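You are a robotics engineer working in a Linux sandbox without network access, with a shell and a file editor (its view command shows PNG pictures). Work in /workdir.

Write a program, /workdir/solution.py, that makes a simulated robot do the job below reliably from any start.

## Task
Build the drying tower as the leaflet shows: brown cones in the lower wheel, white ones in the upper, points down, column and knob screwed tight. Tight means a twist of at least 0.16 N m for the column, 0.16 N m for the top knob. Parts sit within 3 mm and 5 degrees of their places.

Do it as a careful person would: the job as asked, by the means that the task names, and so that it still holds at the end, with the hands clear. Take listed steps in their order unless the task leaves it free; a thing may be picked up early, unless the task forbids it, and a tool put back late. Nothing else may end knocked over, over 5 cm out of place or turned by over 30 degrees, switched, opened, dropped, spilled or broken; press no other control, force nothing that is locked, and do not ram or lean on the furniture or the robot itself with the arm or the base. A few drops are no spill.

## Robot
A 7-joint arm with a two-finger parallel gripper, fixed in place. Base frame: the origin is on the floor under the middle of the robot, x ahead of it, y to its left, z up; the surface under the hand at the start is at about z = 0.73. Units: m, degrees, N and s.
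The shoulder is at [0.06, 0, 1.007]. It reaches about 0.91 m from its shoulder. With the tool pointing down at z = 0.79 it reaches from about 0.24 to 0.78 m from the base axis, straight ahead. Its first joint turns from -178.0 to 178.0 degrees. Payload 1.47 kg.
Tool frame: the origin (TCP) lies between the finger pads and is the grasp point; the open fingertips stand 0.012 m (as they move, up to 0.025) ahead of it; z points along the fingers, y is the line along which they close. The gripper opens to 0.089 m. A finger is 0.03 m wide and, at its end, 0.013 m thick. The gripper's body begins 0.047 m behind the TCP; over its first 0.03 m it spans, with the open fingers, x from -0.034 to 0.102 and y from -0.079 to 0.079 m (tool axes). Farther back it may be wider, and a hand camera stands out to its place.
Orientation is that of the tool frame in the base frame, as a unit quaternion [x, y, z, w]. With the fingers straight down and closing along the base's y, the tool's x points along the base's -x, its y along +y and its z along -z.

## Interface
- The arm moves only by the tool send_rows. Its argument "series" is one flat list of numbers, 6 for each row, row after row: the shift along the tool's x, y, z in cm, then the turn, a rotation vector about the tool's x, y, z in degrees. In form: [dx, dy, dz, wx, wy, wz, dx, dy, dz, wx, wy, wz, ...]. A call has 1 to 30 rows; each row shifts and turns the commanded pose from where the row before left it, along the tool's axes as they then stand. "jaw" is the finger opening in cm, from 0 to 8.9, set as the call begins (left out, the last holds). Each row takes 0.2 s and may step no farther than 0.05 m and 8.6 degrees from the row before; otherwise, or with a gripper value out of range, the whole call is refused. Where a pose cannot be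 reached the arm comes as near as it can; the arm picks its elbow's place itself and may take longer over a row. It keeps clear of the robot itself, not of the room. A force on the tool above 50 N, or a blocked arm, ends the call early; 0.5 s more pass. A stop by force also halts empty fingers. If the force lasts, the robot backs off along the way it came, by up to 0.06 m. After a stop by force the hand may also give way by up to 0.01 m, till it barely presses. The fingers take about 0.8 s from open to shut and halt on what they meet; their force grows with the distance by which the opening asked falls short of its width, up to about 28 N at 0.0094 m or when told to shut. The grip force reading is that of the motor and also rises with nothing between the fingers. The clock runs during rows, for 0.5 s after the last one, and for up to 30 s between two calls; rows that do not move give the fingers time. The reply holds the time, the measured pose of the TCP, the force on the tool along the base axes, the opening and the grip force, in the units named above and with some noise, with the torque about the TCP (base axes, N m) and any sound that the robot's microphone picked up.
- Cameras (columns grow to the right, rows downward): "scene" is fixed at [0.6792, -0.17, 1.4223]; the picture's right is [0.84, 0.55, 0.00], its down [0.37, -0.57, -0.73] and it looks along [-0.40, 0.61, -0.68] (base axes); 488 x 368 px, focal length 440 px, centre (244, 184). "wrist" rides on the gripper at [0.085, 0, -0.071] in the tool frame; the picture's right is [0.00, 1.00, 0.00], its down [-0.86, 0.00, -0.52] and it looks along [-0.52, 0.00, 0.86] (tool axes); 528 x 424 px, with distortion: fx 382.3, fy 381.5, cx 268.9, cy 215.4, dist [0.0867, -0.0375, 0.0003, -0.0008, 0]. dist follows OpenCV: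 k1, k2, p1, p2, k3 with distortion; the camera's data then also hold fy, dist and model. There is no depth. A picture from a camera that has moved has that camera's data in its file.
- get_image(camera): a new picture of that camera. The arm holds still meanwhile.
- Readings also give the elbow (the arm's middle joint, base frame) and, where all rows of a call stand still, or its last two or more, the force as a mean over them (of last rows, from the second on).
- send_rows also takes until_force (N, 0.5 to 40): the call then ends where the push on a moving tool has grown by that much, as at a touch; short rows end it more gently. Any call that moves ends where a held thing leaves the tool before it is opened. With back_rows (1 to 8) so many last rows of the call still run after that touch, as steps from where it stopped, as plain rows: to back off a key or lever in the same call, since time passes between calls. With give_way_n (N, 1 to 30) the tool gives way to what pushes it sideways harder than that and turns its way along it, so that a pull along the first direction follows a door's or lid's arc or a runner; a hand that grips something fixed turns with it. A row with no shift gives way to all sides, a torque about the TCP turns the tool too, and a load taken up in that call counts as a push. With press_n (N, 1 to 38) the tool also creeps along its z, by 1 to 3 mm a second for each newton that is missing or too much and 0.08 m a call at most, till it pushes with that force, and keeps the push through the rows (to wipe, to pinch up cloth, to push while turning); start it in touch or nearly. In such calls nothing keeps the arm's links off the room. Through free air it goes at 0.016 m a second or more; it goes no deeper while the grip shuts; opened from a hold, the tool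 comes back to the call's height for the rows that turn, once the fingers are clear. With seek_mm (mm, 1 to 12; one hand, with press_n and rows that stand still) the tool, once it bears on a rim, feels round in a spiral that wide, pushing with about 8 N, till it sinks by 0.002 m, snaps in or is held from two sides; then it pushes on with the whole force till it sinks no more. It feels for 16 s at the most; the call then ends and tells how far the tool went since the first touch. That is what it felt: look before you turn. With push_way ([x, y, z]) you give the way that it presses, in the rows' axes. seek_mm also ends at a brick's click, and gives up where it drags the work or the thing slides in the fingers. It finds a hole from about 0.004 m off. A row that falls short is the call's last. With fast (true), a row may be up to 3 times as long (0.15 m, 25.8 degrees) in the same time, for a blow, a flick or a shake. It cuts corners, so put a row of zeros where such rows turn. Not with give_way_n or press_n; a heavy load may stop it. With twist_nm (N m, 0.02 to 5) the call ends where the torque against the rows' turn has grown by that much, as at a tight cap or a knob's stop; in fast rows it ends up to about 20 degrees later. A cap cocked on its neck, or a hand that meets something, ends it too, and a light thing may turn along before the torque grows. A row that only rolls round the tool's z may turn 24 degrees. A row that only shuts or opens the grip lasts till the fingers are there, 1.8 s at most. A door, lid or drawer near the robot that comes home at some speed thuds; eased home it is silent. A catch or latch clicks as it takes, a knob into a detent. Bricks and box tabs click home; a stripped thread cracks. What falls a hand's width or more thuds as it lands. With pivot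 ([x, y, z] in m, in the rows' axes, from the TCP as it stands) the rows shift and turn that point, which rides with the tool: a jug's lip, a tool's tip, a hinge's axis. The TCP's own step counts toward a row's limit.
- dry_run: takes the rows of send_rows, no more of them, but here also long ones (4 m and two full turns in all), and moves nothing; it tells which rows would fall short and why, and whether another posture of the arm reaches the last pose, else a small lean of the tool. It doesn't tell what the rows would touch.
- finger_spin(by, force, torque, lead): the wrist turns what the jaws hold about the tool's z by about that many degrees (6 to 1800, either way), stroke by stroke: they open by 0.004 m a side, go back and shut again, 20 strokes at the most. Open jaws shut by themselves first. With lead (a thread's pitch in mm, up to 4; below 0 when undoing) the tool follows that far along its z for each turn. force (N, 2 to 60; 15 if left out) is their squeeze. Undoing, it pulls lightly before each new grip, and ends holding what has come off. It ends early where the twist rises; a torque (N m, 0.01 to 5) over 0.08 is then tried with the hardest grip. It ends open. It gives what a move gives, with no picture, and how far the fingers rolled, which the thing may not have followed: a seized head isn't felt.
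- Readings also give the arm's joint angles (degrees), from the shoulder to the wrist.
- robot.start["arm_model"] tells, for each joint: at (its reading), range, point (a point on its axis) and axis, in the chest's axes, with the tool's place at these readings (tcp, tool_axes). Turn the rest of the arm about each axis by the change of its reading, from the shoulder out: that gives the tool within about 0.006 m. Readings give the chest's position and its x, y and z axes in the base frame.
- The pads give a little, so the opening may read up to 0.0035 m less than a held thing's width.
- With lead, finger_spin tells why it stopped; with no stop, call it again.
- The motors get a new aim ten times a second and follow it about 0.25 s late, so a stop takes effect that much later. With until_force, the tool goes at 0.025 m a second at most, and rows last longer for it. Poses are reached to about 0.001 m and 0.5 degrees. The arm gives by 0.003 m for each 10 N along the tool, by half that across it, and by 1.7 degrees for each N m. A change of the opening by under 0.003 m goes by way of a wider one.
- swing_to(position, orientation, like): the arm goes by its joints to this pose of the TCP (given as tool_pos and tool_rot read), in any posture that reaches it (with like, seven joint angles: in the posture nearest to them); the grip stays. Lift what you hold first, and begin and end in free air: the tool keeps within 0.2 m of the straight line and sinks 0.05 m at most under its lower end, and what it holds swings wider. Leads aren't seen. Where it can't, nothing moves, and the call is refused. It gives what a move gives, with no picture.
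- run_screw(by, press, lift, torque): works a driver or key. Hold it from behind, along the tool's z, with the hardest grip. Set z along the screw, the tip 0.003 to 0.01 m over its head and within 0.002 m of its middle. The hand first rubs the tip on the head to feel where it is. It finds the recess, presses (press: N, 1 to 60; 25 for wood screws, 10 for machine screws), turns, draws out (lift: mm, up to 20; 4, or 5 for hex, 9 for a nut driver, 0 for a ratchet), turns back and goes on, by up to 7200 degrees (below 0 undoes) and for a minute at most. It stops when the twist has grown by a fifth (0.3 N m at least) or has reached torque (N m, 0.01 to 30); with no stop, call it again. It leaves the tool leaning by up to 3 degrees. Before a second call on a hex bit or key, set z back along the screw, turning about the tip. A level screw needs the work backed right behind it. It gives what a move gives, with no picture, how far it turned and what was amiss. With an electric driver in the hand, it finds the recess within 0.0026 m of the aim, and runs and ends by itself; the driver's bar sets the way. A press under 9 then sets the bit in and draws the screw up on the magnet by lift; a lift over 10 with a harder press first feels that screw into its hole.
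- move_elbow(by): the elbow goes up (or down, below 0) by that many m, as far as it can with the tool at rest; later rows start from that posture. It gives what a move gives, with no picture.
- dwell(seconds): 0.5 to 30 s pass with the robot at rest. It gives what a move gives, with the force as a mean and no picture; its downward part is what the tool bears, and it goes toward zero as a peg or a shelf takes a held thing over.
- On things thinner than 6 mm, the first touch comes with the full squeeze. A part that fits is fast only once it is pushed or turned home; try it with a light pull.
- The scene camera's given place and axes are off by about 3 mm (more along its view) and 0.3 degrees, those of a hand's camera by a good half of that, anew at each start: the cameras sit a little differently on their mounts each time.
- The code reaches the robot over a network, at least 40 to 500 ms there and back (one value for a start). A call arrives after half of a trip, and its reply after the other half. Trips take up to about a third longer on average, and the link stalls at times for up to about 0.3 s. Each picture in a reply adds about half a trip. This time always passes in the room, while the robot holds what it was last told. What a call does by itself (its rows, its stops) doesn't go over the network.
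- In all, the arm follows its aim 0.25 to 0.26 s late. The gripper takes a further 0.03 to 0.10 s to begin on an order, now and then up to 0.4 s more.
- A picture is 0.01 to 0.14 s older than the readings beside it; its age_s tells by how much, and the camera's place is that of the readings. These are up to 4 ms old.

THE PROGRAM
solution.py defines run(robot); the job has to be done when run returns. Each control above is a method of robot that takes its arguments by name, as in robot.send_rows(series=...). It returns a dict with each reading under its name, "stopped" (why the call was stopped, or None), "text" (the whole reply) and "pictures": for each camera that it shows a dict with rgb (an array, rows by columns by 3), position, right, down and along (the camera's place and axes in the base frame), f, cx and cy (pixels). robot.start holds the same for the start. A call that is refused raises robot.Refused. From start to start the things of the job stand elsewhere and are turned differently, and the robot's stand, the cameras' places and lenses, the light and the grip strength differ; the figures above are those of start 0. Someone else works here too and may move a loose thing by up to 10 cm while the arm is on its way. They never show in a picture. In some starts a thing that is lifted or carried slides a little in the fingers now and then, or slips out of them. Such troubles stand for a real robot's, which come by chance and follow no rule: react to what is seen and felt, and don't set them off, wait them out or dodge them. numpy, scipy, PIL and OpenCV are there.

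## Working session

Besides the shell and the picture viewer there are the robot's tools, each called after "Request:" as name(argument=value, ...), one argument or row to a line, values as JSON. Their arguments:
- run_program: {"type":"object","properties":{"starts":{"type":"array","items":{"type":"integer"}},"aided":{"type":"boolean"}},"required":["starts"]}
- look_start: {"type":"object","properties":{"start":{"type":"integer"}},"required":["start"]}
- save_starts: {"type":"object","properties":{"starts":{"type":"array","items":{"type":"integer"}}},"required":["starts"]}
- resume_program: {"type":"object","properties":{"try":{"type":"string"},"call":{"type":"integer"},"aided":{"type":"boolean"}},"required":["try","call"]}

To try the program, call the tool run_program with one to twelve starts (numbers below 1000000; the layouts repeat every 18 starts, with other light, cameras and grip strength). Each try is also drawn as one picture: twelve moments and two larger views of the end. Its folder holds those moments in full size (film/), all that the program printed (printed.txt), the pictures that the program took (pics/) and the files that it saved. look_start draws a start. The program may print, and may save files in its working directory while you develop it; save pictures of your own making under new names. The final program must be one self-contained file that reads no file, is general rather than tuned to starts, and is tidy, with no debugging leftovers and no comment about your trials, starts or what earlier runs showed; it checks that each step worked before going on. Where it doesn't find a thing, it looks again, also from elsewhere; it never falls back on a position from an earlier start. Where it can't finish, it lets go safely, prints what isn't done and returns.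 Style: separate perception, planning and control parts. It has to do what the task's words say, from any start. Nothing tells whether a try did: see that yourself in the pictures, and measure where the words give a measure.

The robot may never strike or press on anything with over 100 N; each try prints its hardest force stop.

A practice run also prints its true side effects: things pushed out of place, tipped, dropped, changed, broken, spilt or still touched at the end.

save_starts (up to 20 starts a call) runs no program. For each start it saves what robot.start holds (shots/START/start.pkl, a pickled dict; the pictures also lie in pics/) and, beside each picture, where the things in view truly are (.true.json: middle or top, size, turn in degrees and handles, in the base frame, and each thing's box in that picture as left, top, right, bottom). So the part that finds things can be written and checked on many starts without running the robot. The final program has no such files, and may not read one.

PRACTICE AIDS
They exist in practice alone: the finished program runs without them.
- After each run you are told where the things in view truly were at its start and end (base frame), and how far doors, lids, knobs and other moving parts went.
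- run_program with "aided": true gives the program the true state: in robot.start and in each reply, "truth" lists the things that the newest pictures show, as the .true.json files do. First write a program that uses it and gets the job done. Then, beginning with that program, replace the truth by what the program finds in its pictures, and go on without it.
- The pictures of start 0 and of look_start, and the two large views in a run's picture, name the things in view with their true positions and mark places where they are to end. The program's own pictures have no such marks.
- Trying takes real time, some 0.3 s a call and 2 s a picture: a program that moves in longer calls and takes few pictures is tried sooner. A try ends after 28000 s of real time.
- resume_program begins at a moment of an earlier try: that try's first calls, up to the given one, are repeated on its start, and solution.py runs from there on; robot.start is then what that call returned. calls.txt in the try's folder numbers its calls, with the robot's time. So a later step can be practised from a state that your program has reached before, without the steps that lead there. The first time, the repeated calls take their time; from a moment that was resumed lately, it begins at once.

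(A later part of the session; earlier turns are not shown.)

```bash
cd /workdir; cat src/p4_plan.py
```

```text
# ======================================================================================
# Planning
# ======================================================================================

SHOULDER_HEIGHT, ARM_LENGTH = 1.007, 0.637


@dataclass(frozen=True)
class Aim:
    """A tool pose with the fingers closing along a level line.

    The roll is the bearing of the camera's side, counted from straight outward.
    The pitch swings the fingers from straight down toward that side.
    """

    position: np.ndarray
    roll: float = 0.0
    pitch: float = 0.0

    @staticmethod
    def of(pose):
        side = bearing(pose.rotation.apply([0.0, 1.0, 0.0])) + 90
        pitch = np.degrees(np.arctan2(pose.axis @ heading(side), -pose.axis[2]))
        return Aim(pose.position, wrap(side - azimuth(pose.position)), float(pitch))

    @staticmethod
    def facing(side, pitch, point, place):
        """The aim with the camera toward this bearing that puts a point of the tool frame on a place."""
        position = place - Aim(place, side - azimuth(place), pitch).pose.rotation.apply(point)
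        return Aim(position, wrap(side - azimuth(position)), pitch)

    @property
    def side(self):
        return azimuth(self.position) + self.roll

    def pose(self):
        return Pose(self.position, Rotation.from_euler("ZYX", [self.side, -self.pitch, 180], degrees=True))

    def shifted(self, offset):
        """The same orientation in the room at another place."""
        position = self.position + offset
        return Aim(position, self.roll + wrap(azimuth(self.position) - azimuth(position)), self.pitch)

    def backed(self, distance):
        return self.shifted(-distance * self.pose.axis)

    def raised(self, height):
        return self.shifted(height * UP)

    def wrist(self):
        """Where the arm's wrist is, counted from the shoulder."""
        axis = self.pose.axis
        flange = self.position - 0.247 * axis - at_height(SHOULDER, SHOULDER_HEIGHT)
        return flange - 0.076 * unit(flange - (flange @ axis) * axis)

    @property
    def reachable(self):
        return (np.linalg.norm(self.wrist) <= ARM_LENGTH and np.hypot(*self.wrist[:2]) > 0.13
                and reach_of(self.position) > 0.2 and abs(self.roll) <= 160)

    def pulled_in(self):
        """The aim, moved level toward the shoulder as far as the arm's length demands."""
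        aim = self
        for _ in range(4):
            excess = np.linalg.norm(aim.wrist) - ARM_LENGTH
            if excess > 0:
                aim = aim.shifted(-1.1 * excess * unit(at_height(aim.wrist, 0.0)))
        return aim

    def toward(self, other, share):
        return Aim(self.position + share * (other.position - self.position),
                   self.roll + share * (other.roll - self.roll), self.pitch + share * (other.pitch - self.pitch))

    def line_to(self, other, step, turn=7.5):
        """Aims on the straight way to the other, no farther apart than the step and the turn."""
        length = np.linalg.norm(other.position - self.position)
        swept = abs(other.roll - self.roll) + np.degrees(length / min(reach_of(self.position), reach_of(other.position)))
        count = max(int(np.ceil(max(length / step, np.hypot(swept, other.pitch - self.pitch) / turn))), 1)
        return [self.toward(other, (k + 1) / count) for k in range(count)]


@dataclass(frozen=True)
class Handle:
    """How a part is held, and from how far it is looked at before."""

    heights: tuple      # places on its axis where it may be gripped, the best first
    depth: float        # how far the fingertips reach past that place when it stands
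    wide: float         # opening on the way in and out
    squeeze: float      # by how much the opening that is asked for falls short of its width
    standoff: float


CONE_HANDLE = Handle((0.073, 0.06, 0.047, 0.032, 0.018), 0.008, 0.023, 0.0035, 0.09)
HANDLES = {WHEEL: Handle((0.034,), 0.007, 0.05, 0.032, 0.12),
           COLUMN: Handle((0.055, 0.04, 0.025), 0.008, 0.045, 0.024, 0.12),
           KNOB: Handle((0.013,), 0.006, 0.048, 0.029, 0.12),
           BROWN: CONE_HANDLE,
           WHITE: CONE_HANDLE}


@dataclass(frozen=True)
class Seat:
    """A place for a part. The part meets it this much higher and slides down from there."""

    pose: Pose
    entry: float = 0.0
    keyed: bool = False     # whether a wheel's holes have to point as the pose says


@dataclass(frozen=True)
class Grasp:
    """Where the fingers take a part, how wide it is there, and the shift that frees it."""

    aim: Aim
    width: float
    way_out: np.ndarray


def sides(pose, step=15):
    """Bearings of the camera's side that keep the pose's axis between the fingers, with its lean that way."""
    if not 4 < pose.lean < 176:
        return [(azimuth(pose.position) + roll, 180.0 * (pose.lean > 90)) for roll in range(-150, 151, step)]
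    return [(bearing(pose.axis), pose.lean), (bearing(pose.axis) + 180, -pose.lean)]


def pad_point(pitch, depth, width):
    """The middle of the level line across the finger pad that lies this far over the pad's lowest corner."""
    sine, cosine = max(abs(np.sin(np.radians(pitch))), 1e-6), np.cos(np.radians(pitch))
    across = (np.clip((depth - 0.02 * cosine) / sine, 0, 0.03) + min(depth / sine, 0.03)) / 2
    return [np.sign(pitch) * (across - 0.015), 0.0, fingertip(width) - (depth - across * sine) / cosine]


def holds(body):
    """The ways to take a body: the cost of the pitch and of the place on the body, the aim and the width."""
    handle = HANDLES[body.shape]
    upright = body.pose.lean < 4
    for rank, height in enumerate(handle.heights[:1] if upright else handle.heights):
        width = 2 * float(np.interp(height + 0.004, *body.shape.profile.T))
        depth = handle.depth if abs(body.pose.axis[2]) > 0.8 else width / 2 - 0.0018
        for side, lean in sides(body.pose):
            in_line = [] if upright or abs(lean) > 40 else [-lean]
            for pitch in [*in_line, *range(-40, 81, 10)]:
                if body.shape is not WHEEL or abs(pitch + lean) < 35:
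                    aim = Aim.facing(side, pitch, pad_point(pitch, depth, width), body.point(height))
                    yield abs(pitch) / 15 + rank / 2, aim, width


def placing(held, pose, side, lean=0.0):
    """The aim, with the camera toward this side, that brings a held body to a pose's place and lean."""
    slant = np.degrees(np.arctan2(held.pose.axis[0], -held.pose.axis[2]))
    return Aim.facing(side, wrap(slant - lean), held.position, pose.position)


def placings(held, seat):
    """The ways to bring a held body to a seat."""
    if not seat.keyed:
        return [placing(held, seat.pose, side, lean) for side, lean in sides(seat.pose, 10)]
    first = seat.pose.yaw - (placing(held, seat.pose, 0.0).pose * held.pose).yaw
    return [placing(held, seat.pose, first + k * HOLE_STEP) for k in range(5)]


@functools.lru_cache(maxsize=32)
def hand_skin(*openings):
    """Points on the faces of the hand's boxes, at each of these openings."""
    points = []
    for box in {box for opening in openings for box in hand_boxes(opening)}:
        grid = np.stack(np.meshgrid(*(np.linspace(a, b, int(abs(b - a) / 0.012) + 2) for a, b in box)), axis=-1)
        points.append(grid[np.isclose(grid[..., None], box).any(axis=(-1, -2))])
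    return np.vstack(points)


class Planner:
    """Chooses grasps, placings and ways that keep the hand clear of what is on the table."""

    MARGIN = 0.015

    def __init__(self, bodies, surroundings):
        self.bodies, self.surroundings, self.table = bodies, surroundings, surroundings.table
        self.solid = np.vstack([np.empty((0, 3)), *(body.pose.apply(body.shape.skin) for body in bodies)])
        self.skyline = self.relief(self.solid, 0.004)

    def canopy(self):
        """The relief that ways through the air keep above."""
        return np.maximum(self.relief(self.solid, self.MARGIN), self.relief(self.surroundings.tall, 0.01)) + self.MARGIN

    def without(self, *bodies):
        return Planner([body for body in self.bodies if body not in bodies], self.surroundings)

    def relief(self, points, margin):
        """A map of the highest point within the margin around each cell of the table."""
        heights = np.full(self.table.cells.shape[:2], TABLE, np.float32)
        np.maximum.at(heights, self.table.index(points), points[:, 2])
        return cv2.dilate(heights, disc_kernel(margin / self.table.CELL + 0.5))

    def sunk(self, relief, aim, opening, held=None):
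        """By how much the forearm, the hand or what is between its fingers lies under a relief; below zero if over it."""
        opening = round(opening, 3)
        hand = ([hand_skin(opening), held.pose.apply(held.shape.skin)] if held
                else [hand_skin(opening, 0.55 * opening, 0.1 * opening)])
        forearm = at_height(SHOULDER, SHOULDER_HEIGHT - 0.055) + np.outer(np.linspace(0.5, 1, 25), aim.wrist)
        points = np.vstack([aim.pose.apply(np.vstack(hand)), forearm])
        return float((relief[self.table.index(points)] - points[:, 2]).max())

    @staticmethod
    def gaps(points, aim, opening):
        """Distance of the points from each piece of the hand and from the forearm."""
        boxes, wrist = np.array(hand_boxes(opening))[..., None], aim.wrist
        local = aim.pose.rotation.as_matrix().T @ (points - aim.position).T
        local = np.ascontiguousarray(local[:, (local[2] < 0.06) & (np.abs(local[0]) < 0.17) & (np.abs(local[1]) < 0.15)])
        beyond = np.abs(local - boxes.mean(axis=2)) - np.ptp(boxes, axis=2) / 2
        points = points[points[:, 2] > TABLE + 0.1] - at_height(SHOULDER, SHOULDER_HEIGHT)
        along = np.clip(points @ wrist / (wrist @ wrist), 0, 1)
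        return np.append(beyond.max(axis=1).min(axis=1, initial=1.0),
                         np.linalg.norm(points - np.outer(along, wrist), axis=1).min(initial=1.0) - 0.055)

    def crowding(self, aim, opening):
        """A cost that grows as the hand nears things; infinite where it would touch a known one."""
        over_table = aim.pose.apply(hand_skin(round(opening, 3)))[:, 2].min() - TABLE
        gaps = np.append(self.gaps(self.solid, aim, opening), over_table) if over_table > 0.0007 else np.zeros(1)
        if gaps.min() < 0.0007:
            return np.inf
        doubtful = self.gaps(self.surroundings.tall, aim, opening).min()
        return np.exp(-gaps / 0.005).sum() + 2 * np.exp(-max(doubtful, -0.03) / self.MARGIN)

    def passage(self, aim, shift, opening, held=None):
        """The crowding on the straight way from the aim; infinite unless there is open sky at its end."""
        if self.sunk(self.skyline, aim.shifted(shift), opening, held) > 0 or not aim.shifted(shift / 3).reachable:
            return np.inf
        count = int(np.linalg.norm(shift) / 0.02) + 1
        return max(self.crowding(aim.shifted(shift * (k + 1) / count), opening) for k in range(count))

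    def way_out(self, aim, width, held):
        """The cheapest shift that frees a gripped body, with its cost: upward, or else out from under something."""
        for height in (0.03, 0.06):
            cost = self.passage(aim, height * UP, width, held)
            if cost < np.inf:
                return cost / 2, height * UP
        best, body = (np.inf, None), Body(held.shape, aim.pose * held.pose)
        for shift in (0.06 * heading(aim.side + turn) + 0.01 * UP for turn in range(0, 360, 45)):
            if all(body.distance(self.solid - shift * share).min() > -0.002 for share in np.linspace(0.15, 1, 7)):
                best = min(best, (1 + self.passage(aim, shift, width, held), shift), key=lambda option: option[0])
        return best

    @staticmethod
    def twist(aim, roll):
        """The cost of a wrist that is rolled far, or far from where it was."""
        return abs(aim.roll) * (0.002 + abs(aim.pitch) / 4000) + abs(aim.roll - roll) * 0.001

    def best_placing(self, held, seats, roll):
        """The cheapest placing of a held body on any of the seats: cost, aim and seat."""
        wide, best = HANDLES[held.shape].wide, (np.inf, None, None)
        options = [(self.twist(aim, roll) + abs(aim.pitch) / 30, aim, seat)
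                   for seat in seats for aim in placings(held, seat) if -62 < aim.pitch < 75]
        for cost, aim, seat in sorted(options, key=lambda option: option[0]):
            rise = (seat.entry + self.MARGIN) * UP
            if cost < best[0] and aim.reachable and aim.shifted(rise).reachable:
                cost += self.crowding(aim, wide)
                if cost < best[0]:
                    cost += max(self.passage(aim, shift, wide) for shift in (rise, -0.045 * aim.pose.axis)) / 2
                if cost < best[0]:
                    best = (cost, aim, seat)
        return best

    def grasps(self, body, roll, wanted):
        """The wanted grasps of a body that the hand can get into and out of, with their costs, roughly cheapest first."""
        handle, rest = HANDLES[body.shape], self.without(body)
        options = [(cost + self.twist(aim, roll), aim, width) for cost, aim, width in holds(body)]
        for cost, aim, width in sorted(options, key=lambda option: option[0]):
            held = Body(body.shape, aim.pose.inverse() * body.pose)
            if aim.reachable and wanted(cost, held):
                cost += self.crowding(aim, handle.wide)
                if wanted(cost, held):
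                    cost += self.passage(aim, -handle.standoff * aim.pose.axis, handle.wide) / 2
                if wanted(cost, held):
                    extra, shift = rest.way_out(aim, width, held)
                    if wanted(cost + extra, held):
                        yield cost + extra, Grasp(aim, width, shift), held

    def best_grasp(self, body, seats, roll, straight=False):
        """The cheapest grasp from which the body can go to one of the seats, or None.

        A straight grasp has the body's axis along the tool's, as screwing needs it.
        """
        rest, best, onward = self.without(body), (np.inf, None), {}

        def kind(held):
            return tuple(np.round(np.append(held.position * 300, held.pose.axis * 10)))

        def wanted(cost, held):
            return cost + onward.get(kind(held), 0.0) < best[0] and not (straight and held.pose.lean < 177)

        for cost, grasp, held in self.grasps(body, roll, wanted):
            if kind(held) not in onward:
                onward[kind(held)] = rest.best_placing(held, seats, grasp.aim.roll)[0]
            if wanted(cost, held):
                best = (cost + onward[kind(held)], grasp)
        return best[1]

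    def route(self, start, goal, opening, held=None):
        """A clear way as three legs: up, across and down. A part is carried low, and over bare table."""
        relief = self.canopy if held else self.canopy + self.MARGIN
        vias = [[]]
        if level_distance(start.position, goal.position) > 0.05:
            vias += [[start.position + length * heading(angle)]
                     for length in (0.07, 0.14) for angle in range(0, 360, 30)]
        ways = [self.contour(start, goal, via, relief, opening, held)
                for via in vias if all(reach_of(place) > 0.28 for place in via)]
        clutter = cv2.blur((self.skyline > TABLE) + 3.0 * (self.surroundings.room == 0), (41, 41))

        def cost(way):
            places = np.array([(aim.pose * held.pose if held else aim).position for aim in (start, *way, goal)])
            exposure = 15 * (places[:, 2] - TABLE) + 8 * clutter[self.table.index(places)] * bool(held)
            return np.linalg.norm(np.diff(places, axis=0), axis=1) @ (1 + (exposure[1:] + exposure[:-1]) / 2)

        way = min(ways, key=cost)
        return [[aim.pulled_in() for aim in start.line_to(start.raised(way[0].position[2] - start.position[2]), 0.035)],
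                way[:0:-2][::-1],
                [aim.pulled_in() for aim in goal.raised(way[-1].position[2] - goal.position[2]).line_to(goal, 0.035)]]

    def contour(self, start, goal, vias, relief, opening, held):
        """Aims from over the start to over the goal that stay above the relief, with one rise and one fall."""
        corners = np.array([at_height(place, 0.0) for place in (start.position, *vias, goal.position)])
        marks = np.append(0, np.cumsum(np.linalg.norm(np.diff(corners, axis=0), axis=1) + 1e-6))
        turn = np.hypot(goal.roll - start.roll, goal.pitch - start.pitch)
        along = np.linspace(0, marks[-1], int(max(marks[-1] / 0.013, turn / 3.5)) + 2)
        level = [replace(start.toward(goal, mark / marks[-1]), position=np.array([np.interp(mark, marks, x) for x in corners.T]))
                 for mark in along]
        heights = np.full(len(level), min(start.position[2], goal.position[2]))
        heights[[0, -1]] = start.position[2], goal.position[2]
        for _ in range(2):
            way = [aim.raised(height).pulled_in() for aim, height in zip(level, heights)]
            heights += np.maximum([self.sunk(relief, aim, opening, held) for aim in way], 0)
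            heights = np.minimum(np.maximum.accumulate(heights), np.maximum.accumulate(heights[::-1])[::-1])
            heights = (heights - 1.3 * np.abs(along - along[:, None])).max(axis=1)
        return [aim.raised(height).pulled_in() for aim, height in zip(level, heights)]

    def in_the_clear(self, aim, opening):
        """An aim near this one that the arm reaches with room around the hand; rather aside than higher up."""
        shifts = [np.zeros(3), *(length * heading(angle) for length in (0.04, 0.08, 0.13) for angle in range(0, 360, 45))]
        options = [aim.shifted(shift).pulled_in() for shift in shifts]
        for _ in range(2):
            options = [option.raised(max(self.sunk(self.canopy, option, opening), 0)).pulled_in() for option in options]
        return min(options, key=lambda option: np.linalg.norm((option.position - aim.position) * [1, 1, 1.5])
                   + (not option.reachable))

    def free_spots(self, radius, near, count=6):
        """Bare places well within reach that have this much room around them, the nearest first."""
        spots = np.array([at_height(SHOULDER, TABLE) + reach * heading(azimuth(near) + turn)
                          for reach in np.arange(0.34, 0.65, 0.03) for turn in range(-90, 91, 4)])
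        room = self.surroundings.room_at(spots)
        for body in self.bodies:
            room = np.minimum(room, body.distance(spots + 0.008 * UP))
        merit = np.minimum(room - radius, 0.06) * 6 - np.linalg.norm(spots - near, axis=1)
        chosen = []
        for k in np.argsort(-merit):
            if room[k] > radius and all(level_distance(spots[k], spot) > 0.05 for spot in chosen):
                chosen.append(spots[k])
        return chosen[:count]

    def stands(self, shape, slots, near):
        """Seats off the tower where a part can stand: free slots for a cone, bare table for the others."""
        if shape in CONES:
            return [Seat(slot, BLOCK.height - BLOCK_SLOTS[0][2]) for slot in slots
                    if Body(shape, slot.shifted(0.03 * UP)).distance(self.solid).min() > 0.002]
        return [Seat(Pose(spot)) for spot in self.free_spots(shape.radius + 0.035, near)]

    def beds(self, shape, near):
        """Seats where a part lies with its top toward the robot, from where it can be stood up."""
        spots = self.free_spots(0.07, at_height(SHOULDER, TABLE) + 0.58 * heading(azimuth(near)))
        return [Seat(Body.along(shape, spot + shape.radius * UP, heading(azimuth(spot) + turn)).pose)
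                for spot in spots if shape is not WHEEL for turn in (140, 180, 220)]


def tower_seat(tower, hole):
    """The seat of the tower's next part. A wheel's holes lie over those below, or one points outward."""
    step = STEPS[tower.done]
    if step.shape is WHEEL:
        tower = tower.turned(tower.done > 0, tower.yaws[0] if tower.done else azimuth(tower.position))
    return Seat(tower.place(tower.done, hole), step.entry, keyed=step.shape is WHEEL)


def tower_seats(tower, loose):
    """The seats for the tower's next part that no loose body covers, by their holes."""
    points = np.vstack([np.zeros(3), *(body.pose.apply(body.shape.skin) for body in loose)])
    seats = {hole: tower_seat(tower, hole) for hole in tower.open_holes()}
    return {hole: seat for hole, seat in seats.items()
            if Body(STEPS[tower.done].shape, seat.pose).distance(points).min() > 0}


def is_engaged(body, tower):
    """Whether a part that is to be screwed on next already sits on its stud."""
    step, offset = STEPS[tower.done], body.position - tower.place(tower.done).position
    return bool(step.torque) and body.pose.lean < 4 and np.hypot(*offset[:2]) < 0.003 and offset[2] < step.entry - 0.0015


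@dataclass(frozen=True)
class Move:
    """A part to take, its grasp, and the seats off the tower where it may go; none if it is to be mounted."""

    body: Body
    grasp: Grasp
    seats: tuple = ()


class Strategy:
    """Decides which part to move next for the leaflet's current step, and where to."""

    def __init__(self, scene, roll):
        self.scene, self.roll, self.step = scene, roll, STEPS[scene.tower.done]
        self.planner = Planner(scene.bodies, scene.surroundings)

    def next_move(self):
        """Fallen parts go first, while there is most room around them; of the others the farthest. May be None."""
        parts = sorted((body for body in self.scene.loose if body.shape is self.step.shape),
                       key=lambda body: -reach_of(body.position))
        groups = [[body for body in parts if self.scene.stands_ready(body) == ready] for ready in (False, True)]
        moves = (way(self.planner, body) for group in groups
                 for way in (self.to_tower, self.aside, self.room_for) for body in group)
        return next((move for move in moves if move), None)

    def to_tower(self, planner, body):
        seats = tower_seats(self.scene.tower, besides(self.scene.loose, body)).values()
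        grasp = planner.best_grasp(body, seats, self.roll, straight=bool(self.step.torque))
        return grasp and Move(body, grasp)

    def aside(self, planner, body, wanted=None):
        """A move to a better place off the tower, out of the way of a wanted move."""
        for seats in (planner.stands(body.shape, self.scene.slots, body.middle), planner.beds(body.shape, body.middle)):
            seats = tuple(seat for seat in seats if not (wanted and self.hinders(Body(body.shape, seat.pose), wanted)))
            grasp = planner.best_grasp(body, seats, self.roll) if seats else None
            if grasp:
                return Move(body, grasp, seats)
        return None

    def hinders(self, other, move):
        alone, handle, aim = Planner([other], self.scene.surroundings), HANDLES[move.body.shape], move.grasp.aim
        held = Body(move.body.shape, aim.pose.inverse() * move.body.pose)
        return np.isinf(alone.crowding(aim, handle.wide) + alone.passage(aim, -handle.standoff * aim.pose.axis, handle.wide)
                        + alone.passage(aim, move.grasp.way_out, move.grasp.width, held))

    def room_for(self, planner, body):
        """A move of a neighbour that keeps the hand from a body."""
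        movable = [other for other in self.scene.loose if other.shape is not BLOCK and other is not body]
        movable += self.scene.tower.cones if self.step.shape in CONES else []
        movable.sort(key=lambda other: body.distance(other.pose.apply(other.shape.skin)).min())
        for count in (1, 2, 4, 10):
            freed = planner.without(*movable[:count])
            wanted = self.to_tower(freed, body) or self.aside(freed, body)
            for other in movable[:count] if wanted else []:
                if self.hinders(other, wanted):
                    due = other.shape is self.step.shape and other in self.scene.loose
                    move = (due and self.to_tower(planner, other)) or self.aside(planner, other, wanted)
                    if move:
                        return move
        return None
```

```bash
cd /workdir; cat src/p5_arm.py src/p6_job.py
```

```text
# ======================================================================================
# Control
# ======================================================================================

class Setback(Exception):
    """A step did not work out, but the job may go on after a new look at the table."""


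class Refusal(Setback):
    """The robot would not make a call; nothing has moved."""


class Dropped(Setback):
    """The part has left the fingers."""


class Arm:
    """The robot's calls. Rows are relative, so the commanded pose is tracked here."""

    def __init__(self, robot):
        self.robot = robot
        self.mount = np.zeros(6)
        self.read(robot.start)
        self.commanded, self.exact = self.tool, False

    def read(self, reply):
        self.tool = Pose(np.array(reply["tool_pos"]), Rotation.from_quat(reply["tool_rot"]))
        self.opening, self.joints = reply["opening"], reply["joint angles"]
        self.stopped = reply.get("stopped")

    def call(self, control, ends_at=None, **arguments):
        """Makes a call that should leave the commanded pose at `ends_at`. Tells whether it ran to its end."""
        try:
            self.read(getattr(self.robot, control)(**arguments))
        except self.robot.Refused as refusal:
            raise Refusal(f"the robot refused a call: {refusal}") from refusal
        if self.stopped or ends_at is None:
            self.commanded, self.exact = self.tool, False
        else:
            self.commanded = ends_at
        if self.stopped and "left the tool" in self.stopped:
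            raise Dropped("the part slipped out of the fingers")
        return not self.stopped

    @property
    def aim(self):
        """The commanded pose, its roll counted the way that the last joint is wound."""
        aim = Aim.of(self.commanded)
        return replace(aim, roll=wrap(aim.roll + self.joints[6]) - self.joints[6])

    def send(self, poses, **options):
        """Sends the tool through the poses, a row for each. Tells whether it got to the end."""
        for first in range(0, len(poses), 30):
            way = [self.commanded, *poses[first:first + 30]]
            rows = [a.inverse() * b for a, b in zip(way, way[1:])]
            series = [float(x) for row in rows for x in (*row.position * 100, *row.rotation.as_rotvec(degrees=True))]
            if not self.call("send_rows", way[-1], series=series, **options):
                return False
        return True

    def move(self, *aims, **options):
        """Moves through free air by way of the aims, and eases into the last one."""
        way = [self.aim]
        for aim in aims:
            way += way[-1].line_to(aim, 0.036, 8.0)
        way[-1:] = [way[-2].toward(way[-1], share) for share in (0.6, 0.85, 0.96, 1.0)]
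        if not self.send([aim.pose for aim in way[1:]], **options):
            raise Setback(f"a move was stopped: {self.stopped}")
        if np.linalg.norm(self.tool.position - self.commanded.position) > 0.006:
            self.exact = False
            raise Setback("the arm fell short of its aim")

    def feel(self, offset, force, gentle=0.006):
        """Shifts the tool slowly, and slower still over the last stretch. Tells whether a touch stopped it."""
        start, length, way = self.commanded, np.linalg.norm(offset), unit(offset)
        brisk = max(length - gentle, 0.0)
        marks = [*np.linspace(0, brisk, int(np.ceil(brisk / 0.005)) + 1)[1:],
                 *np.linspace(brisk, length, int(np.ceil((length - brisk) / 0.0015)) + 1)[1:]]
        if self.send([start.shifted(way * mark) for mark in marks], until_force=force):
            return False
        self.commanded = start.shifted(way * ((self.tool.position - start.position) @ way))
        return True

    def seek(self, width):
        """Pushes down lightly and feels round for a hole or a stud. Tells whether it was found."""
        down = self.commanded.rotation.inv().apply(-UP).tolist()
        self.call("send_rows", series=[0.0] * 48, press_n=6, push_way=down, seek_mm=width * 1000)
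        return "it sank" in (self.stopped or "")

    def spin(self, angle, torque):
        """Turns what the fingers hold along the kit's thread. Tells whether the twist rose to the torque."""
        self.call("finger_spin", by=angle, force=15, torque=torque, lead=float(np.sign(angle)) * 1.25)
        return "torque" in (self.stopped or "")

    def swing(self, aim, like=None):
        """Goes by the joints to the aim, by default with the elbow up; the commanded pose is then exact."""
        like = like or [azimuth(aim.position), 10.0, 0.0, 100.0, 0.0, 80.0, -float(aim.roll)]
        pose = aim.pose
        if not self.call("swing_to", pose, position=pose.position.tolist(),
                         orientation=pose.rotation.as_quat().tolist(), like=like):
            raise Setback(f"a swing was stopped: {self.stopped}")
        self.exact = True

    def settle(self):
        """Brings a drifted elbow up, and makes the commanded pose exact after a call that left it in doubt."""
        aim = self.aim
        if abs(self.joints[2]) > 20:
            self.call("move_elbow", by=0.3)
        if not self.exact:
            self.swing(aim, self.joints)

    def grip(self, opening):
        self.send([self.commanded], jaw=opening * 100)

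    def wait(self, seconds):
        self.call("dwell", self.commanded, seconds=seconds)

    def look(self):
        picture = self.robot.get_image(camera="wrist")["pictures"]["wrist"]
        return View(picture, self.mount, self.tool, self.opening)


# ======================================================================================
# The job
# ======================================================================================

class Builder:
    """Mounts the parts in the leaflet's order, and checks each step before the next."""

    SURVEYS = [(0.52, (-14, 14, 42, -42)), (0.36, (-35, 0, 35)), (0.62, (0, 30, 60, -30, -60))]
    SURE = 0.3
    PATIENCE = 4

    def __init__(self, robot):
        self.arm, self.scene = Arm(robot), Scene()
        self.held, self.width, self.lost_at = None, 0.0, None
        camera = robot.start["pictures"]["scene"]
        eye, along = np.array(camera["position"]), np.array(camera["along"])
        self.middle = azimuth(eye + along * (TABLE - eye[2]) / along[2])

    @property
    def planner(self):
        return Planner(self.scene.bodies, self.scene.surroundings)

    @property
    def carried(self):
        return Body(self.held.shape, self.arm.tool * self.held.pose)

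    def travel(self, goal, opening=None):
        """Goes up, across and down to the goal. An empty hand takes this opening on the way."""
        up, across, down = self.planner.route(self.arm.aim, goal, max(opening or 0.0, self.arm.opening), self.held)
        if up[-1].position[2] > self.arm.commanded.position[2] + 0.0005:
            self.arm.move(*up)
        self.arm.settle()
        self.arm.move(*across, **({"jaw": opening * 100} if opening else {}))
        self.arm.settle()
        if np.linalg.norm(down[-1].position - self.arm.commanded.position) > 0.0005:
            self.arm.move(*down)

    def rise(self, height):
        here = self.arm.aim
        if here.position[2] < height:
            self.arm.move(*(aim.pulled_in() for aim in here.line_to(here.raised(height - here.position[2]), 0.035)))

    # ---- Finding things

    def survey(self, reach, turns, views):
        """Adds views from above, but keeps to where the table has been seen, for walls stand beyond it."""
        self.rise(1.12)
        self.arm.grip(0.089)
        for turn in turns:
            if len(views) < 2 or table_reaches(views, self.middle + turn * 1.1):
                with contextlib.suppress(Refusal):
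                    self.arm.swing(Aim(at_height(SHOULDER, 1.2) + reach * heading(self.middle + turn), 0.0, 31.0))
                    views.append(self.arm.look())
        if not views:
            raise Setback("the table cannot be looked at")

    def inspect(self, place):
        """Looks at a place from four sides. Returns the views."""
        tops = [body.point(body.shape.height)[2] for body in self.scene.bodies
                if level_distance(body.position, place) < 0.15]
        height = max([0.84, place[2] + 0.06, *tops]) + 0.05
        rolls, views = (-135.0, -45.0, 45.0, 135.0), []
        for roll in rolls[::1 if self.arm.aim.roll < 0 else -1]:
            aim = Aim(at_height(place, height), roll)
            aim = aim.shifted((0.6 * (height - place[2]) - 0.06) * heading(aim.side))
            self.travel(self.planner.in_the_clear(aim, 0.089), 0.089)
            views.append(self.arm.look())
        return views

    def calibrate(self, surveyed):
        """Measures the hand camera's mount and the foot's place, by looking at the foot from four sides."""
        views = self.inspect(self.scene.tower.position + 0.04 * UP)
        wheels = [(body, surveyed) for body in self.scene.loose if body.shape is WHEEL]
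        mount = calibrate([(self.scene.tower.disc, views + surveyed), *wheels])
        for view in views + surveyed:
            view.remount(mount)
        foot, share = locate(views, self.scene.tower.disc)
        if share < 0.45 or not mount.any():
            raise Setback("the foot is not where it was")
        self.arm.mount, self.scene.tower = mount, Tower(foot.position)
        self.scene.survey(surveyed, untouched=True)

    def look_for(self, shape, place):
        """Looks closely for a part near this place, however it lies. Tells whether it was found."""
        views = self.inspect(place)
        body, sure = find_fallen(views, self.scene.tint, shape, self.scene.bodies, place)
        if sure > 0.45 and level_distance(body.middle, place) > 0.05:
            body, sure = find_fallen(self.inspect(body.middle), self.scene.tint, shape, self.scene.bodies, body.middle)
        return sure > 0.45 and self.scene.add(body)

    def hunt(self, shape, views, tried):
        """Looks for a missing part where the views hint at it, and where it was lost."""
        centres = [at_height(SHOULDER, TABLE) + 0.52 * heading(self.middle + turn) for turn in (-35, 0, 35)]
        places = hints(views, self.scene, shape, centres if tried or self.lost_at is None else [self.lost_at])
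        places[1:1] = [] if self.lost_at is None else [at_height(self.lost_at, TABLE + 0.02)]
        for place in places:
            if all(level_distance(place, other) > 0.05 for other in tried):
                tried.append(place)
                if self.look_for(shape, place):
                    return True
        return False

    def take_stock(self):
        """Finds the tower and the loose parts, from more and more places while something is missing."""
        views, tried, untouched = [], collections.defaultdict(list), not self.arm.mount.any()
        for reach, turns in self.SURVEYS:
            self.survey(reach, turns, views)
            found = self.scene.survey(views, untouched)
            for shape in [] if untouched else self.scene.missing:
                if self.hunt(shape, views, tried[shape]):
                    self.scene.surroundings = Surroundings(self.scene.surroundings.table, self.scene.bodies)
            if found and not self.scene.missing:
                break
        if not self.scene.tower:
            raise Setback("the tower's foot was not found")
        if untouched:
            self.calibrate(views)

    # ---- Handling a part

    def confirm(self, body, extent):
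        """Looks at a loose part and corrects its pose."""
        seen, share = locate([self.arm.look()], body, besides(self.scene.bodies, body), extent)
        if share < self.SURE:
            raise Setback(f"the {body.shape.name} is not where it was")
        body.pose = seen.pose

    def close_on(self, body, grasp):
        """Goes down to the body, with the grasp following it as the looks correct its pose, and grips it."""
        aim, offset = grasp.aim, grasp.aim.position - body.middle
        self.confirm(body, 0.8)
        aim = aim.shifted(body.middle + offset - aim.position)
        self.arm.move(aim.backed(0.07))
        if self.arm.feel(aim.position - self.arm.commanded.position, 4):
            if np.linalg.norm(aim.position - self.arm.tool.position) > 0.004:
                raise Setback(f"the fingers met something on their way to the {body.shape.name}")
            self.arm.move(self.arm.aim.raised(0.0015))
        before = body.position
        self.confirm(body, 0.4)
        if np.linalg.norm(body.position - before) > 0.003:
            self.arm.feel(body.position - before, 4)
        else:
            body.pose = body.pose.shifted((before - body.position) / 2)
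        pose = self.arm.tool.inverse() * body.pose
        self.arm.grip(max(grasp.width - HANDLES[body.shape].squeeze, 0.0))
        if not -0.0025 < self.arm.opening - grasp.width < 0.0032:
            raise Setback(f"the fingers did not close on the {body.shape.name}")
        self.held, self.width = Body(body.shape, Pose(pose.position * [1, 0, 1], pose.rotation)), self.arm.opening

    def take(self, body, grasp):
        """Grips a body. If that fails, the hand backs out and the body counts as missing."""
        handle = HANDLES[body.shape]
        self.travel(grasp.aim.backed(handle.standoff).pulled_in(), handle.wide)
        start = self.arm.aim
        try:
            self.close_on(body, grasp)
        except Setback:
            self.arm.grip(handle.wide)
            self.arm.move(start)
            raise
        finally:
            self.lost_at = body.middle
            self.scene.remove(body)

    def pick(self, body, grasp):
        """Takes a body and lifts it free."""
        self.take(body, grasp)
        if body.pose.lean < 4 and level_distance(body.position, self.scene.tower.position) > 0.07:
            self.arm.move(self.arm.aim.shifted(grasp.way_out))
        elif self.arm.feel(grasp.way_out, 7, gentle=0.0):
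            self.arm.move(grasp.aim)
            self.release()
            raise Setback(f"the {body.shape.name} is caught")

    def check_hold(self):
        """Looks how the part sits in the fingers now. Returns the view."""
        view = self.arm.look()
        if self.arm.opening < self.width - 0.002:
            raise Dropped(f"the {self.held.shape.name} is gone from the fingers")
        held, share = held_pose(view, self.held, self.scene.bodies)
        if share > self.SURE:
            self.held = held
        return view

    def lower(self, seat, side, lean, force):
        """Lowers the held part onto the seat until it bears. Returns by how much it stands too high."""
        self.arm.move(placing(self.held, seat.pose, side, lean).raised(seat.entry + 0.005))
        self.arm.feel(-(seat.entry + 0.012) * UP, force, gentle=0.012)
        return self.carried.position[2] - seat.pose.position[2]

    def release(self):
        self.lost_at = self.carried.middle
        handle, self.held = HANDLES[self.held.shape], None
        self.arm.grip(handle.wide)
        self.arm.move(self.arm.aim.backed(0.045).pulled_in())

    def set_down(self, seats):
        """Puts the held part down on one of the seats, as a loose part."""
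        _, aim, seat = self.planner.best_placing(self.held, seats, self.arm.aim.roll)
        if aim is None:
            raise Setback(f"there is no place to put the {self.held.shape.name} down")
        lean = seat.pose.lean * np.sign(seat.pose.axis @ heading(aim.side))
        for _ in range(3):
            self.travel(aim.raised(seat.entry + 0.015))
            self.check_hold()
            if self.lower(seat, aim.side, lean, 2.5) < 0.008:
                break
            self.arm.move(aim.raised(seat.entry + 0.015))
        else:
            raise Setback(f"the {self.held.shape.name} cannot be put down")
        body = Body(self.held.shape, Pose(seat.pose.position, self.carried.pose.rotation))
        self.release()
        if seat.pose.lean < 4:
            self.scene.add(settled(body))
        elif not self.look_for(body.shape, body.middle):
            raise Setback(f"the {body.shape.name} has rolled away")

    def put_aside(self):
        """Puts the held part down off the tower, standing if its hold allows that."""
        planner, near = self.planner, self.carried.middle
        seats = planner.stands(self.held.shape, self.scene.slots, near)
        if planner.best_placing(self.held, seats, self.arm.aim.roll)[1] is None:
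            seats = planner.beds(self.held.shape, near)
        self.set_down(seats)

    def fetch(self, step):
        """Takes a part for this step in a grasp that can mount it, after moving parts about if need be."""
        for _ in range(10):
            move = Strategy(self.scene, self.arm.aim.roll).next_move()
            if move is None:
                break
            if not move.seats and is_engaged(move.body, self.scene.tower):
                self.take(move.body, move.grasp)
                return
            self.pick(move.body, move.grasp)
            if not move.seats:
                return
            self.set_down(move.seats)
        known = any(body.shape is step.shape for body in self.scene.loose)
        raise Setback(f"the {step.shape.name} " + ("cannot be gripped where it is" if known else "was not found"))

    # ---- Mounting a part

    def check_tower(self, views):
        """Corrects the tower's place and the turn of its top wheel, if the views show them well."""
        tower, share = follow_tower(views, self.scene.tower, self.scene.loose + ([self.carried] if self.held else []))
        if share > 0.45:
            self.scene.tower = tower

    def insert(self, step, seat, side):
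        """Lowers the held part into its hole or onto its stud. Tells whether it went in."""
        high = self.lower(seat, side, 0.0, 2.5 if step.shape in CONES else 4)
        for _ in range(0 if step.shape in CONES else 2):
            if step.rest + 0.001 < high < step.entry + 0.006:
                if self.arm.seek(0.005) and step.torque:
                    return True
                high = self.carried.position[2] - seat.pose.position[2]
        return -0.005 < high < step.rest + 0.0016

    def screw(self, step):
        """Turns the held part down its thread until it is tight, and lets go."""
        self.lost_at, self.held = self.carried.middle, None
        for _ in range(4):
            tight = self.arm.spin(1800, step.torque)
            self.arm.grip(HANDLES[step.shape].wide)
            self.arm.move(Aim(at_height(self.scene.tower.position, self.arm.tool.position[2])))
            self.arm.settle()
            if tight:
                break
        self.arm.move(self.arm.aim.raised(0.07))
        if not tight:
            raise Setback(f"the {step.shape.name} did not come tight")

    def bring(self, step):
        """Brings the held part to the tower and into its hole or onto its stud. Returns the hole."""
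        seats = tower_seats(self.scene.tower, self.scene.loose)
        _, aim, seat = self.planner.best_placing(self.held, seats.values(), self.arm.aim.roll)
        if aim is None:
            raise Setback(f"the {step.shape.name} cannot reach its place")
        hole = next(hole for hole in seats if seats[hole] is seat)
        for _ in range(3):
            self.travel(aim.raised(step.entry + 0.015))
            self.check_tower([self.check_hold()])
            seat = tower_seat(self.scene.tower, hole)
            aim = min(placings(self.held, seat), key=lambda other: abs(wrap(other.side - aim.side)))
            if self.insert(step, seat, aim.side):
                return hole
            self.arm.move(self.arm.aim.raised(seat.pose.position[2] + step.entry + 0.015 - self.carried.position[2]))
        raise Setback(f"the {step.shape.name} does not go into its place")

    def mount(self, step):
        """Fits the held part to the tower, and checks that it sits there."""
        hole = None if is_engaged(self.carried, self.scene.tower) else self.bring(step)
        before = tower = self.scene.tower
        if step.shape is WHEEL:
            tower = tower.turned(tower.done > 0, self.carried.pose.yaw)
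        if step.torque:
            self.screw(step)
        else:
            self.release()
        self.scene.tower = replace(tower, holes=(*tower.holes, hole))
        if not self.sits([self.arm.look()]) and not self.sits(self.inspect(self.scene.tower.bodies[-1].middle)):
            self.scene.tower = before
            raise Setback(f"the {step.shape.name} does not sit in its place")

    def sits(self, views):
        """Whether the views show the part mounted last in its place."""
        self.check_tower(views)
        return in_place(views, self.scene.tower.bodies[-1], self.scene.bodies)

    def final_check(self):
        """Looks at the finished tower from four sides."""
        views = self.inspect(self.scene.tower.disc.middle)
        self.check_tower(views)
        for body in self.scene.tower.cones:
            if not in_place(views, body, self.scene.bodies):
                self.lost_at = body.middle
                self.scene.remove(body)
                raise Setback(f"a {body.shape.name} is out of its place")

    # ---- The whole job

    def recover(self):
        """Frees the hand and finds everything anew."""
        if self.held:
            self.put_aside()
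        self.take_stock()

    def build(self):
        """Works through the leaflet. Returns the last setback if the job had to be given up."""
        setbacks, setback, unsure = collections.Counter(), None, True
        while max(setbacks.values(), default=0) < self.PATIENCE:
            try:
                if unsure:
                    self.recover()
                unsure = False
                if self.scene.tower.done == len(STEPS):
                    return self.final_check()
                step = STEPS[self.scene.tower.done]
                self.fetch(step)
                self.mount(step)
            except Setback as error:
                if isinstance(error, Dropped):
                    self.lost_at, self.held = self.arm.tool.position, None
                setback, unsure = error, True
                setbacks[self.scene.tower and self.scene.tower.done, str(error)] += 1
        return setback

    def withdraw(self):
        """Lets go of what is still held, as low as possible, and takes the hand clear."""
        with contextlib.suppress(Setback):
            if self.held:
                self.put_aside()
        with contextlib.suppress(Setback):
            if self.held:
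                self.arm.feel((TABLE - self.arm.tool.position[2]) * UP, 3)
                self.release()
        with contextlib.suppress(Setback):
            self.rise(1.05)


def run(robot):
    builder = Builder(robot)
    setback = builder.build()
    builder.withdraw()
    if setback:
        left = STEPS[builder.scene.tower.done if builder.scene.tower else 0:]
        print(f"Not finished, because {setback}. Not mounted: {', '.join(s.shape.name for s in left) or 'nothing'}.")
    else:
        print("The drying tower is built.")
```

```bash
cd /workdir; cat dev/debug.py dev/drops.py dev/short.sh dev/ed.py; ls runs | tail -30; cat tmp/u1.py tmp/sets.py
```

```text
# ---- development harness ----
import pickle, time, traceback, sys
np.set_printoptions(precision=1, suppress=True, linewidth=200)
LOGF = open('dev.log', 'w')
def log(*a):
    print(*a, file=LOGF); LOGF.flush()
def pk(p): return None if p is None else (p.position.tolist(), p.rotation.as_quat().tolist())
def bk(b): return None if b is None else (b.shape.name, pk(b.pose))
class Spy:
    def __init__(s, robot):
        s.r = robot; s.start = robot.start; s.Refused = robot.Refused; s.truth = robot.start.get('truth'); s.n = 0; s.t = 0; s.last = robot.start
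    def __getattr__(s, name):
        def f(**k):
            s.n += 1
            r = getattr(s.r, name)(**k)
            if r.get('truth'): s.truth = r['truth']
            if 'time_s' in r: s.t = r['time_s']; s.last = r
            if name not in ('get_image', 'dry_run', 'move_elbow') and ((r.get('stopped') and 'changed by as much' not in r['stopped']) or 'heard' in r['text'] or 'out of reach' in r['text'] or name == 'finger_spin' or 'press_n' in k):
                extra = [l for l in r['text'].split('\n')[11:] if not l.startswith(('joints allow', 'chest'))]
                log(f'    #{s.n} {name} p={r["tool_pos"]} F={r["force"]} o={r["opening"]} J={np.round(r["joint angles"]).astype(int).tolist()}', str(extra)[:(150 if 'seek_mm' not in k else 190)])
            return r
        return f
NAMES = {'foot': 'tower foot', 'wheel': 'cone wheel', 'knob': 'top knob'}
def truth_err(body):
    if body is None: return ''
    T = [t for t in (SPY.truth or []) if t['name'] == NAMES.get(body.shape.name, body.shape.name)]
    if not T: return ''
    c = body.point(body.shape.height / 2); t = min(T, key=lambda t: np.linalg.norm(np.array(t['centre']) - c))
    s = f"err {(c - t['centre']) * 1e3} lean {body.pose.lean:.1f}/{t['tilt']}"
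    if body.shape is WHEEL: s += f" yaw {wrap(body.pose.yaw - t['yaw'], 72):.1f}"
    return s
def wrap_fn(name, after):
    f = globals()[name]
    def g(*a, **k):
        r = f(*a, **k); after(r, *a); return r
    globals()[name] = g
def where(p): return f'({reach_of(p):.2f}@{azimuth(p):.0f} z{(p[2] - TABLE) * 1e3:.0f})'
def brief(x):
    if isinstance(x, Grasp): x = x.aim
    if isinstance(x, Aim): return f'r={reach_of(x.position):.3f} roll={x.roll:.0f} pitch={x.pitch:.0f}'
    if isinstance(x, Body): return f'{x.shape.name}{where(x.middle)} lean {x.pose.lean:.0f}'
    if isinstance(x, Step): return x.shape.name
    if isinstance(x, Turned): return x.name
    if isinstance(x, np.ndarray): return where(x)
    if isinstance(x, (tuple, list)) and x and isinstance(x[0], Seat): return f'{len(x)} seats lean {x[0].pose.lean:.0f}'
    return ''
LOOKS = []
def run(robot):
    global SPY
    SPY = Spy(robot); B = Builder(SPY); quiet = [0]
    look = Arm.look
    def look2(s):
        v = look(s)
        T = B.scene.tower
        LOOKS.append(dict(n=SPY.n, tag=[f.name for f in traceback.extract_stack()[:-1] if f.name in Builder.__dict__][-3:], tool=pk(s.tool), opening=s.opening, mount=s.mount.tolist(), truth=SPY.truth,
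                          held=bk(B.held), loose=[bk(b) for b in B.scene.loose], tower=T and (T.position.tolist(), T.holes, T.yaws), tint=B.scene.tint))
        pickle.dump(LOOKS, open('looks.pkl', 'wb'))
        return v
    Arm.look = look2
    def traced(name):
        f = getattr(Builder, name)
        def g(s, *a, **k):
            log(f'#{SPY.n} t={SPY.t} cpu={time.process_time():.0f} {name} {" ".join(map(brief, a))} J={np.round(s.arm.joints).astype(int).tolist()}')
            return f(s, *a, **k)
        setattr(Builder, name, g)
    for n in ('survey', 'calibrate', 'take', 'mount', 'set_down', 'screw', 'look_for', 'final_check', 'recover', 'withdraw'): traced(n)
    sv = Scene.survey
    def sv2(s, views, untouched):
        quiet[0] += 1; r = sv(s, views, untouched); quiet[0] -= 1
        log('  surveyed', r, len(views), ' '.join(f'{b.shape.name[:5]}{where(b.position)}' + (f'lean{b.pose.lean:.0f}' if b.pose.lean > 1 else '') for b in s.loose + s.bodies[:1] if b.shape not in CONES or b.pose.lean > 1), 'missing', [m.name for m in s.missing]); return r
    Scene.survey = sv2
    wrap_fn('locate', lambda r, views, body, *a: quiet[0] or log(f'  locate {body.shape.name} share {r[1]:.2f} moved {(r[0].position - body.position) * 1e3} {wrap(r[0].pose.yaw - body.pose.yaw, 72):.1f}', truth_err(r[0])))
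    wrap_fn('held_pose', lambda r, view, held, *a: log(f'  held {held.shape.name} share {r[1]:.2f} at {r[0].position * 1e3} moved {(r[0].position - held.position) * 1e3} turn {(r[0].pose.rotation * held.pose.rotation.inv()).as_rotvec(degrees=True)} o={SPY.last["opening"]}', truth_err(Body(held.shape, view.tool * r[0].pose))))
    wrap_fn('seated_pose', lambda r, views, body, *a: log(f'  seated {body.shape.name} share {r[1]:.2f} dz {(r[0].position - body.position)[2] * 1e3:.1f} lean {r[0].pose.lean:.1f}', truth_err(body)))
    wrap_fn('follow_tower', lambda r, views, t, *a: quiet[0] or log(f'  tower share {r[1]:.2f} moved {(r[0].position - t.position) * 1e3} {np.subtract(r[0].yaws, t.yaws)}', truth_err(r[0].disc)))
    wrap_fn('find_fallen', lambda r, *a: log(f'  fallen {brief(r[0])} share {r[1]:.2f}', truth_err(r[0])))
    wrap_fn('hints', lambda r, *a: log(f'  hints cpu={time.process_time():.0f}', ' '.join(map(where, r))))
    wrap_fn('in_place', lambda r, *a: r or log('  NOT IN PLACE'))
    low = Builder.lower
    def low2(s, *a, **k):
        r = low(s, *a, **k); log(f'  lowered high={r * 1e3:.1f} {brief(s.arm.aim)} off {(s.arm.tool.position - s.arm.commanded.position) * 1e3}'); return r
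    Builder.lower = low2
    init = Setback.__init__
    def init2(s, *a): log(f'#{SPY.n} !!! SETBACK', *a); init(s, *a)
    Setback.__init__ = init2
    if 'sabotage' in globals(): sabotage(B)
    try:
        r = B.build(); B.withdraw(); print('RESULT', r or 'built')
    except Exception:
        log(traceback.format_exc()); print('CRASH', traceback.format_exc()[-300:])
    log(f'END #{SPY.n} t={SPY.t} done={B.scene.tower and B.scene.tower.done} cpu={time.process_time():.0f}')


def sabotage(B):
    import random
    rng = random.Random(int(abs(B.middle) * 1000) + int(SPY.start['pictures']['wrist']['rgb'].sum()) % 1000 + SEED)
    count = [0]; travel = Builder.travel
    def travel2(s, goal, opening=None):
        if not s.held or count[0] >= MAXDROPS or rng.random() > CHANCE[s.held.shape.name] or level_distance(goal.position, s.arm.tool.position) < 0.03:
            return travel(s, goal, opening)
        count[0] += 1
        legs = s.planner.route(s.arm.aim, goal, s.arm.opening, s.held)
        way = [s.arm.aim] + [a for leg in legs for a in leg]
        way = [b for a, c in zip(way, way[1:]) for b in a.line_to(c, 0.036, 8.0) if np.linalg.norm(c.position - a.position) > 1e-4]
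        k = rng.randrange(0, len(way))
        s.arm.send([a.pose for a in way[:k]] or [s.arm.commanded])
        log(f'  DROP {brief(s.carried)} at row {k}/{len(way)} tower {level_distance(s.carried.middle, s.scene.tower.position):.3f}')
        s.arm.send([a.pose for a in (way[k:k + 1] * 2)], jaw=HANDLES[s.held.shape].wide * 100)
        s.arm.wait(1.5)
        raise Dropped('deliberate drop')
    Builder.travel = travel2
SEED, MAXDROPS = 0, 5
CHANCE = {'wheel': .35, 'column': .6, 'knob': .6, 'brown cone': .25, 'white cone': .3}
#!/bin/bash
# events of a run: setbacks with a little context
for d in /workdir/runs/$1*; do echo "== $(basename $d)"; grep -E "SETBACK|fallen|hints|NOT IN|set_down|END|Traceback|DROP|out of reach|LANDED|lean [1-9][0-9]+ r=" $d/dev.log | sed -E "s/ J=[^]]*]$//; s/ t=[0-9.]+ cpu=[0-9]+//" | cut -c1-230; done
def sub(path, a, b, n=1):
    path='/workdir/src/'+{'1':'p1_kit','2':'p2_see','3':'p3_map','4':'p4_plan','5':'p5_arm','6':'p6_job'}[path]+'.py' if len(path)==1 else path
    s=open(path).read(); assert s.count(a)>=1,(path,a); open(path,'w').write(s.replace(a,b,n))
015_start0
016_start0
016_start1
016_start14
016_start16
016_start4
016_start6
017_start0
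018_start16
019_start2
019_start3
019_start5
019_start7
019_start8
019_start9
020_start5
021_start1
021_start14
021_start5
021_start6
022_start5
023_start5
024_start10
024_start11
024_start5
024_start7
025_start10
025_start11
025_start12
025_start7
exec(open('/workdir/tmp/sets.py').read())
import sys
part=int(sys.argv[1]); out={}
for i,(s,V,K) in enumerate(sets()):
    if i%2!=part: continue
    t0=time.time(); S=Scene(); S.survey(V,True); t1=time.time()
    aim=Aim(at_height(S.tower.position,1.0)); rep=[]; worst=0
    while S.tower.done<len(STEPS):
        t=time.time(); m=Strategy(S,aim.roll).next_move(); worst=max(worst,time.time()-t)
        if m is None: rep.append('NONE'); break
        h=HANDLES[m.body.shape]
        Planner(S.bodies,S.surroundings).route(aim,m.grasp.aim.backed(h.standoff).pulled_in(),h.wide)
        S.remove(m.body); held=Body(m.body.shape,m.grasp.aim.pose.inverse()*m.body.pose); P=Planner(S.bodies,S.surroundings)
        if m.seats:
            c,a,seat=P.best_placing(held,m.seats,m.grasp.aim.roll); rep.append(f'ASIDE {m.body.shape.name[:5]} p{m.grasp.aim.pitch:.0f}>{a.pitch:.0f}'); S.add(Body(m.body.shape,seat.pose)); aim=a.backed(.045); continue
        seats=tower_seats(S.tower,S.loose); c,a,seat=P.best_placing(held,seats.values(),m.grasp.aim.roll); hole=next(k for k in seats if seats[k] is seat)
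        step=STEPS[S.tower.done]
        legs=P.route(m.grasp.aim.shifted(m.grasp.way_out),a.raised(step.entry+.015),m.grasp.width,held)
        top=max((x.pose*held.pose).position[2] for l in legs for x in l)-TABLE
        rep.append(f'{m.grasp.aim.roll:.0f}'+(f'p{m.grasp.aim.pitch:.0f}' if abs(m.grasp.aim.pitch)>1 else '')+f'>{a.roll:.0f}'+(f'c{c:.1f}' if c>1.5 else ''))
        T=S.tower
        if step.shape is WHEEL: T=T.turned(T.done>0,(a.pose*held.pose).yaw)
        S.tower=replace(T,holes=(*T.holes,hole)); aim=a.backed(.045)
    print(s,f'{t1-t0:.0f}s {time.time()-t1:.0f}s worst {worst:.1f}',[m.name for m in S.missing],' '.join(rep),flush=True)
exec(open('/workdir/tmp/t0.py').read())
mounts=pickle.load(open('/workdir/tmp/mounts.pkl','rb'))
def sets():
    for s in S13:
        V,K=run13(s,mounts[s]); yield s,V['survey'],K
    for s in (0,1,4,6,14,16):
        L=looks(f'016_start{s}'); K={}
        for l in L[:4]:
            for t in l.truth:
                T=K.setdefault(t['name'],[])
                if all(level_distance(t['centre'],x['centre'])>.015 for x in T): T.append(t)
            l.view.remount(np.array(L[9].mount))
        yield s,[l.view for l in L[:4]],K
```

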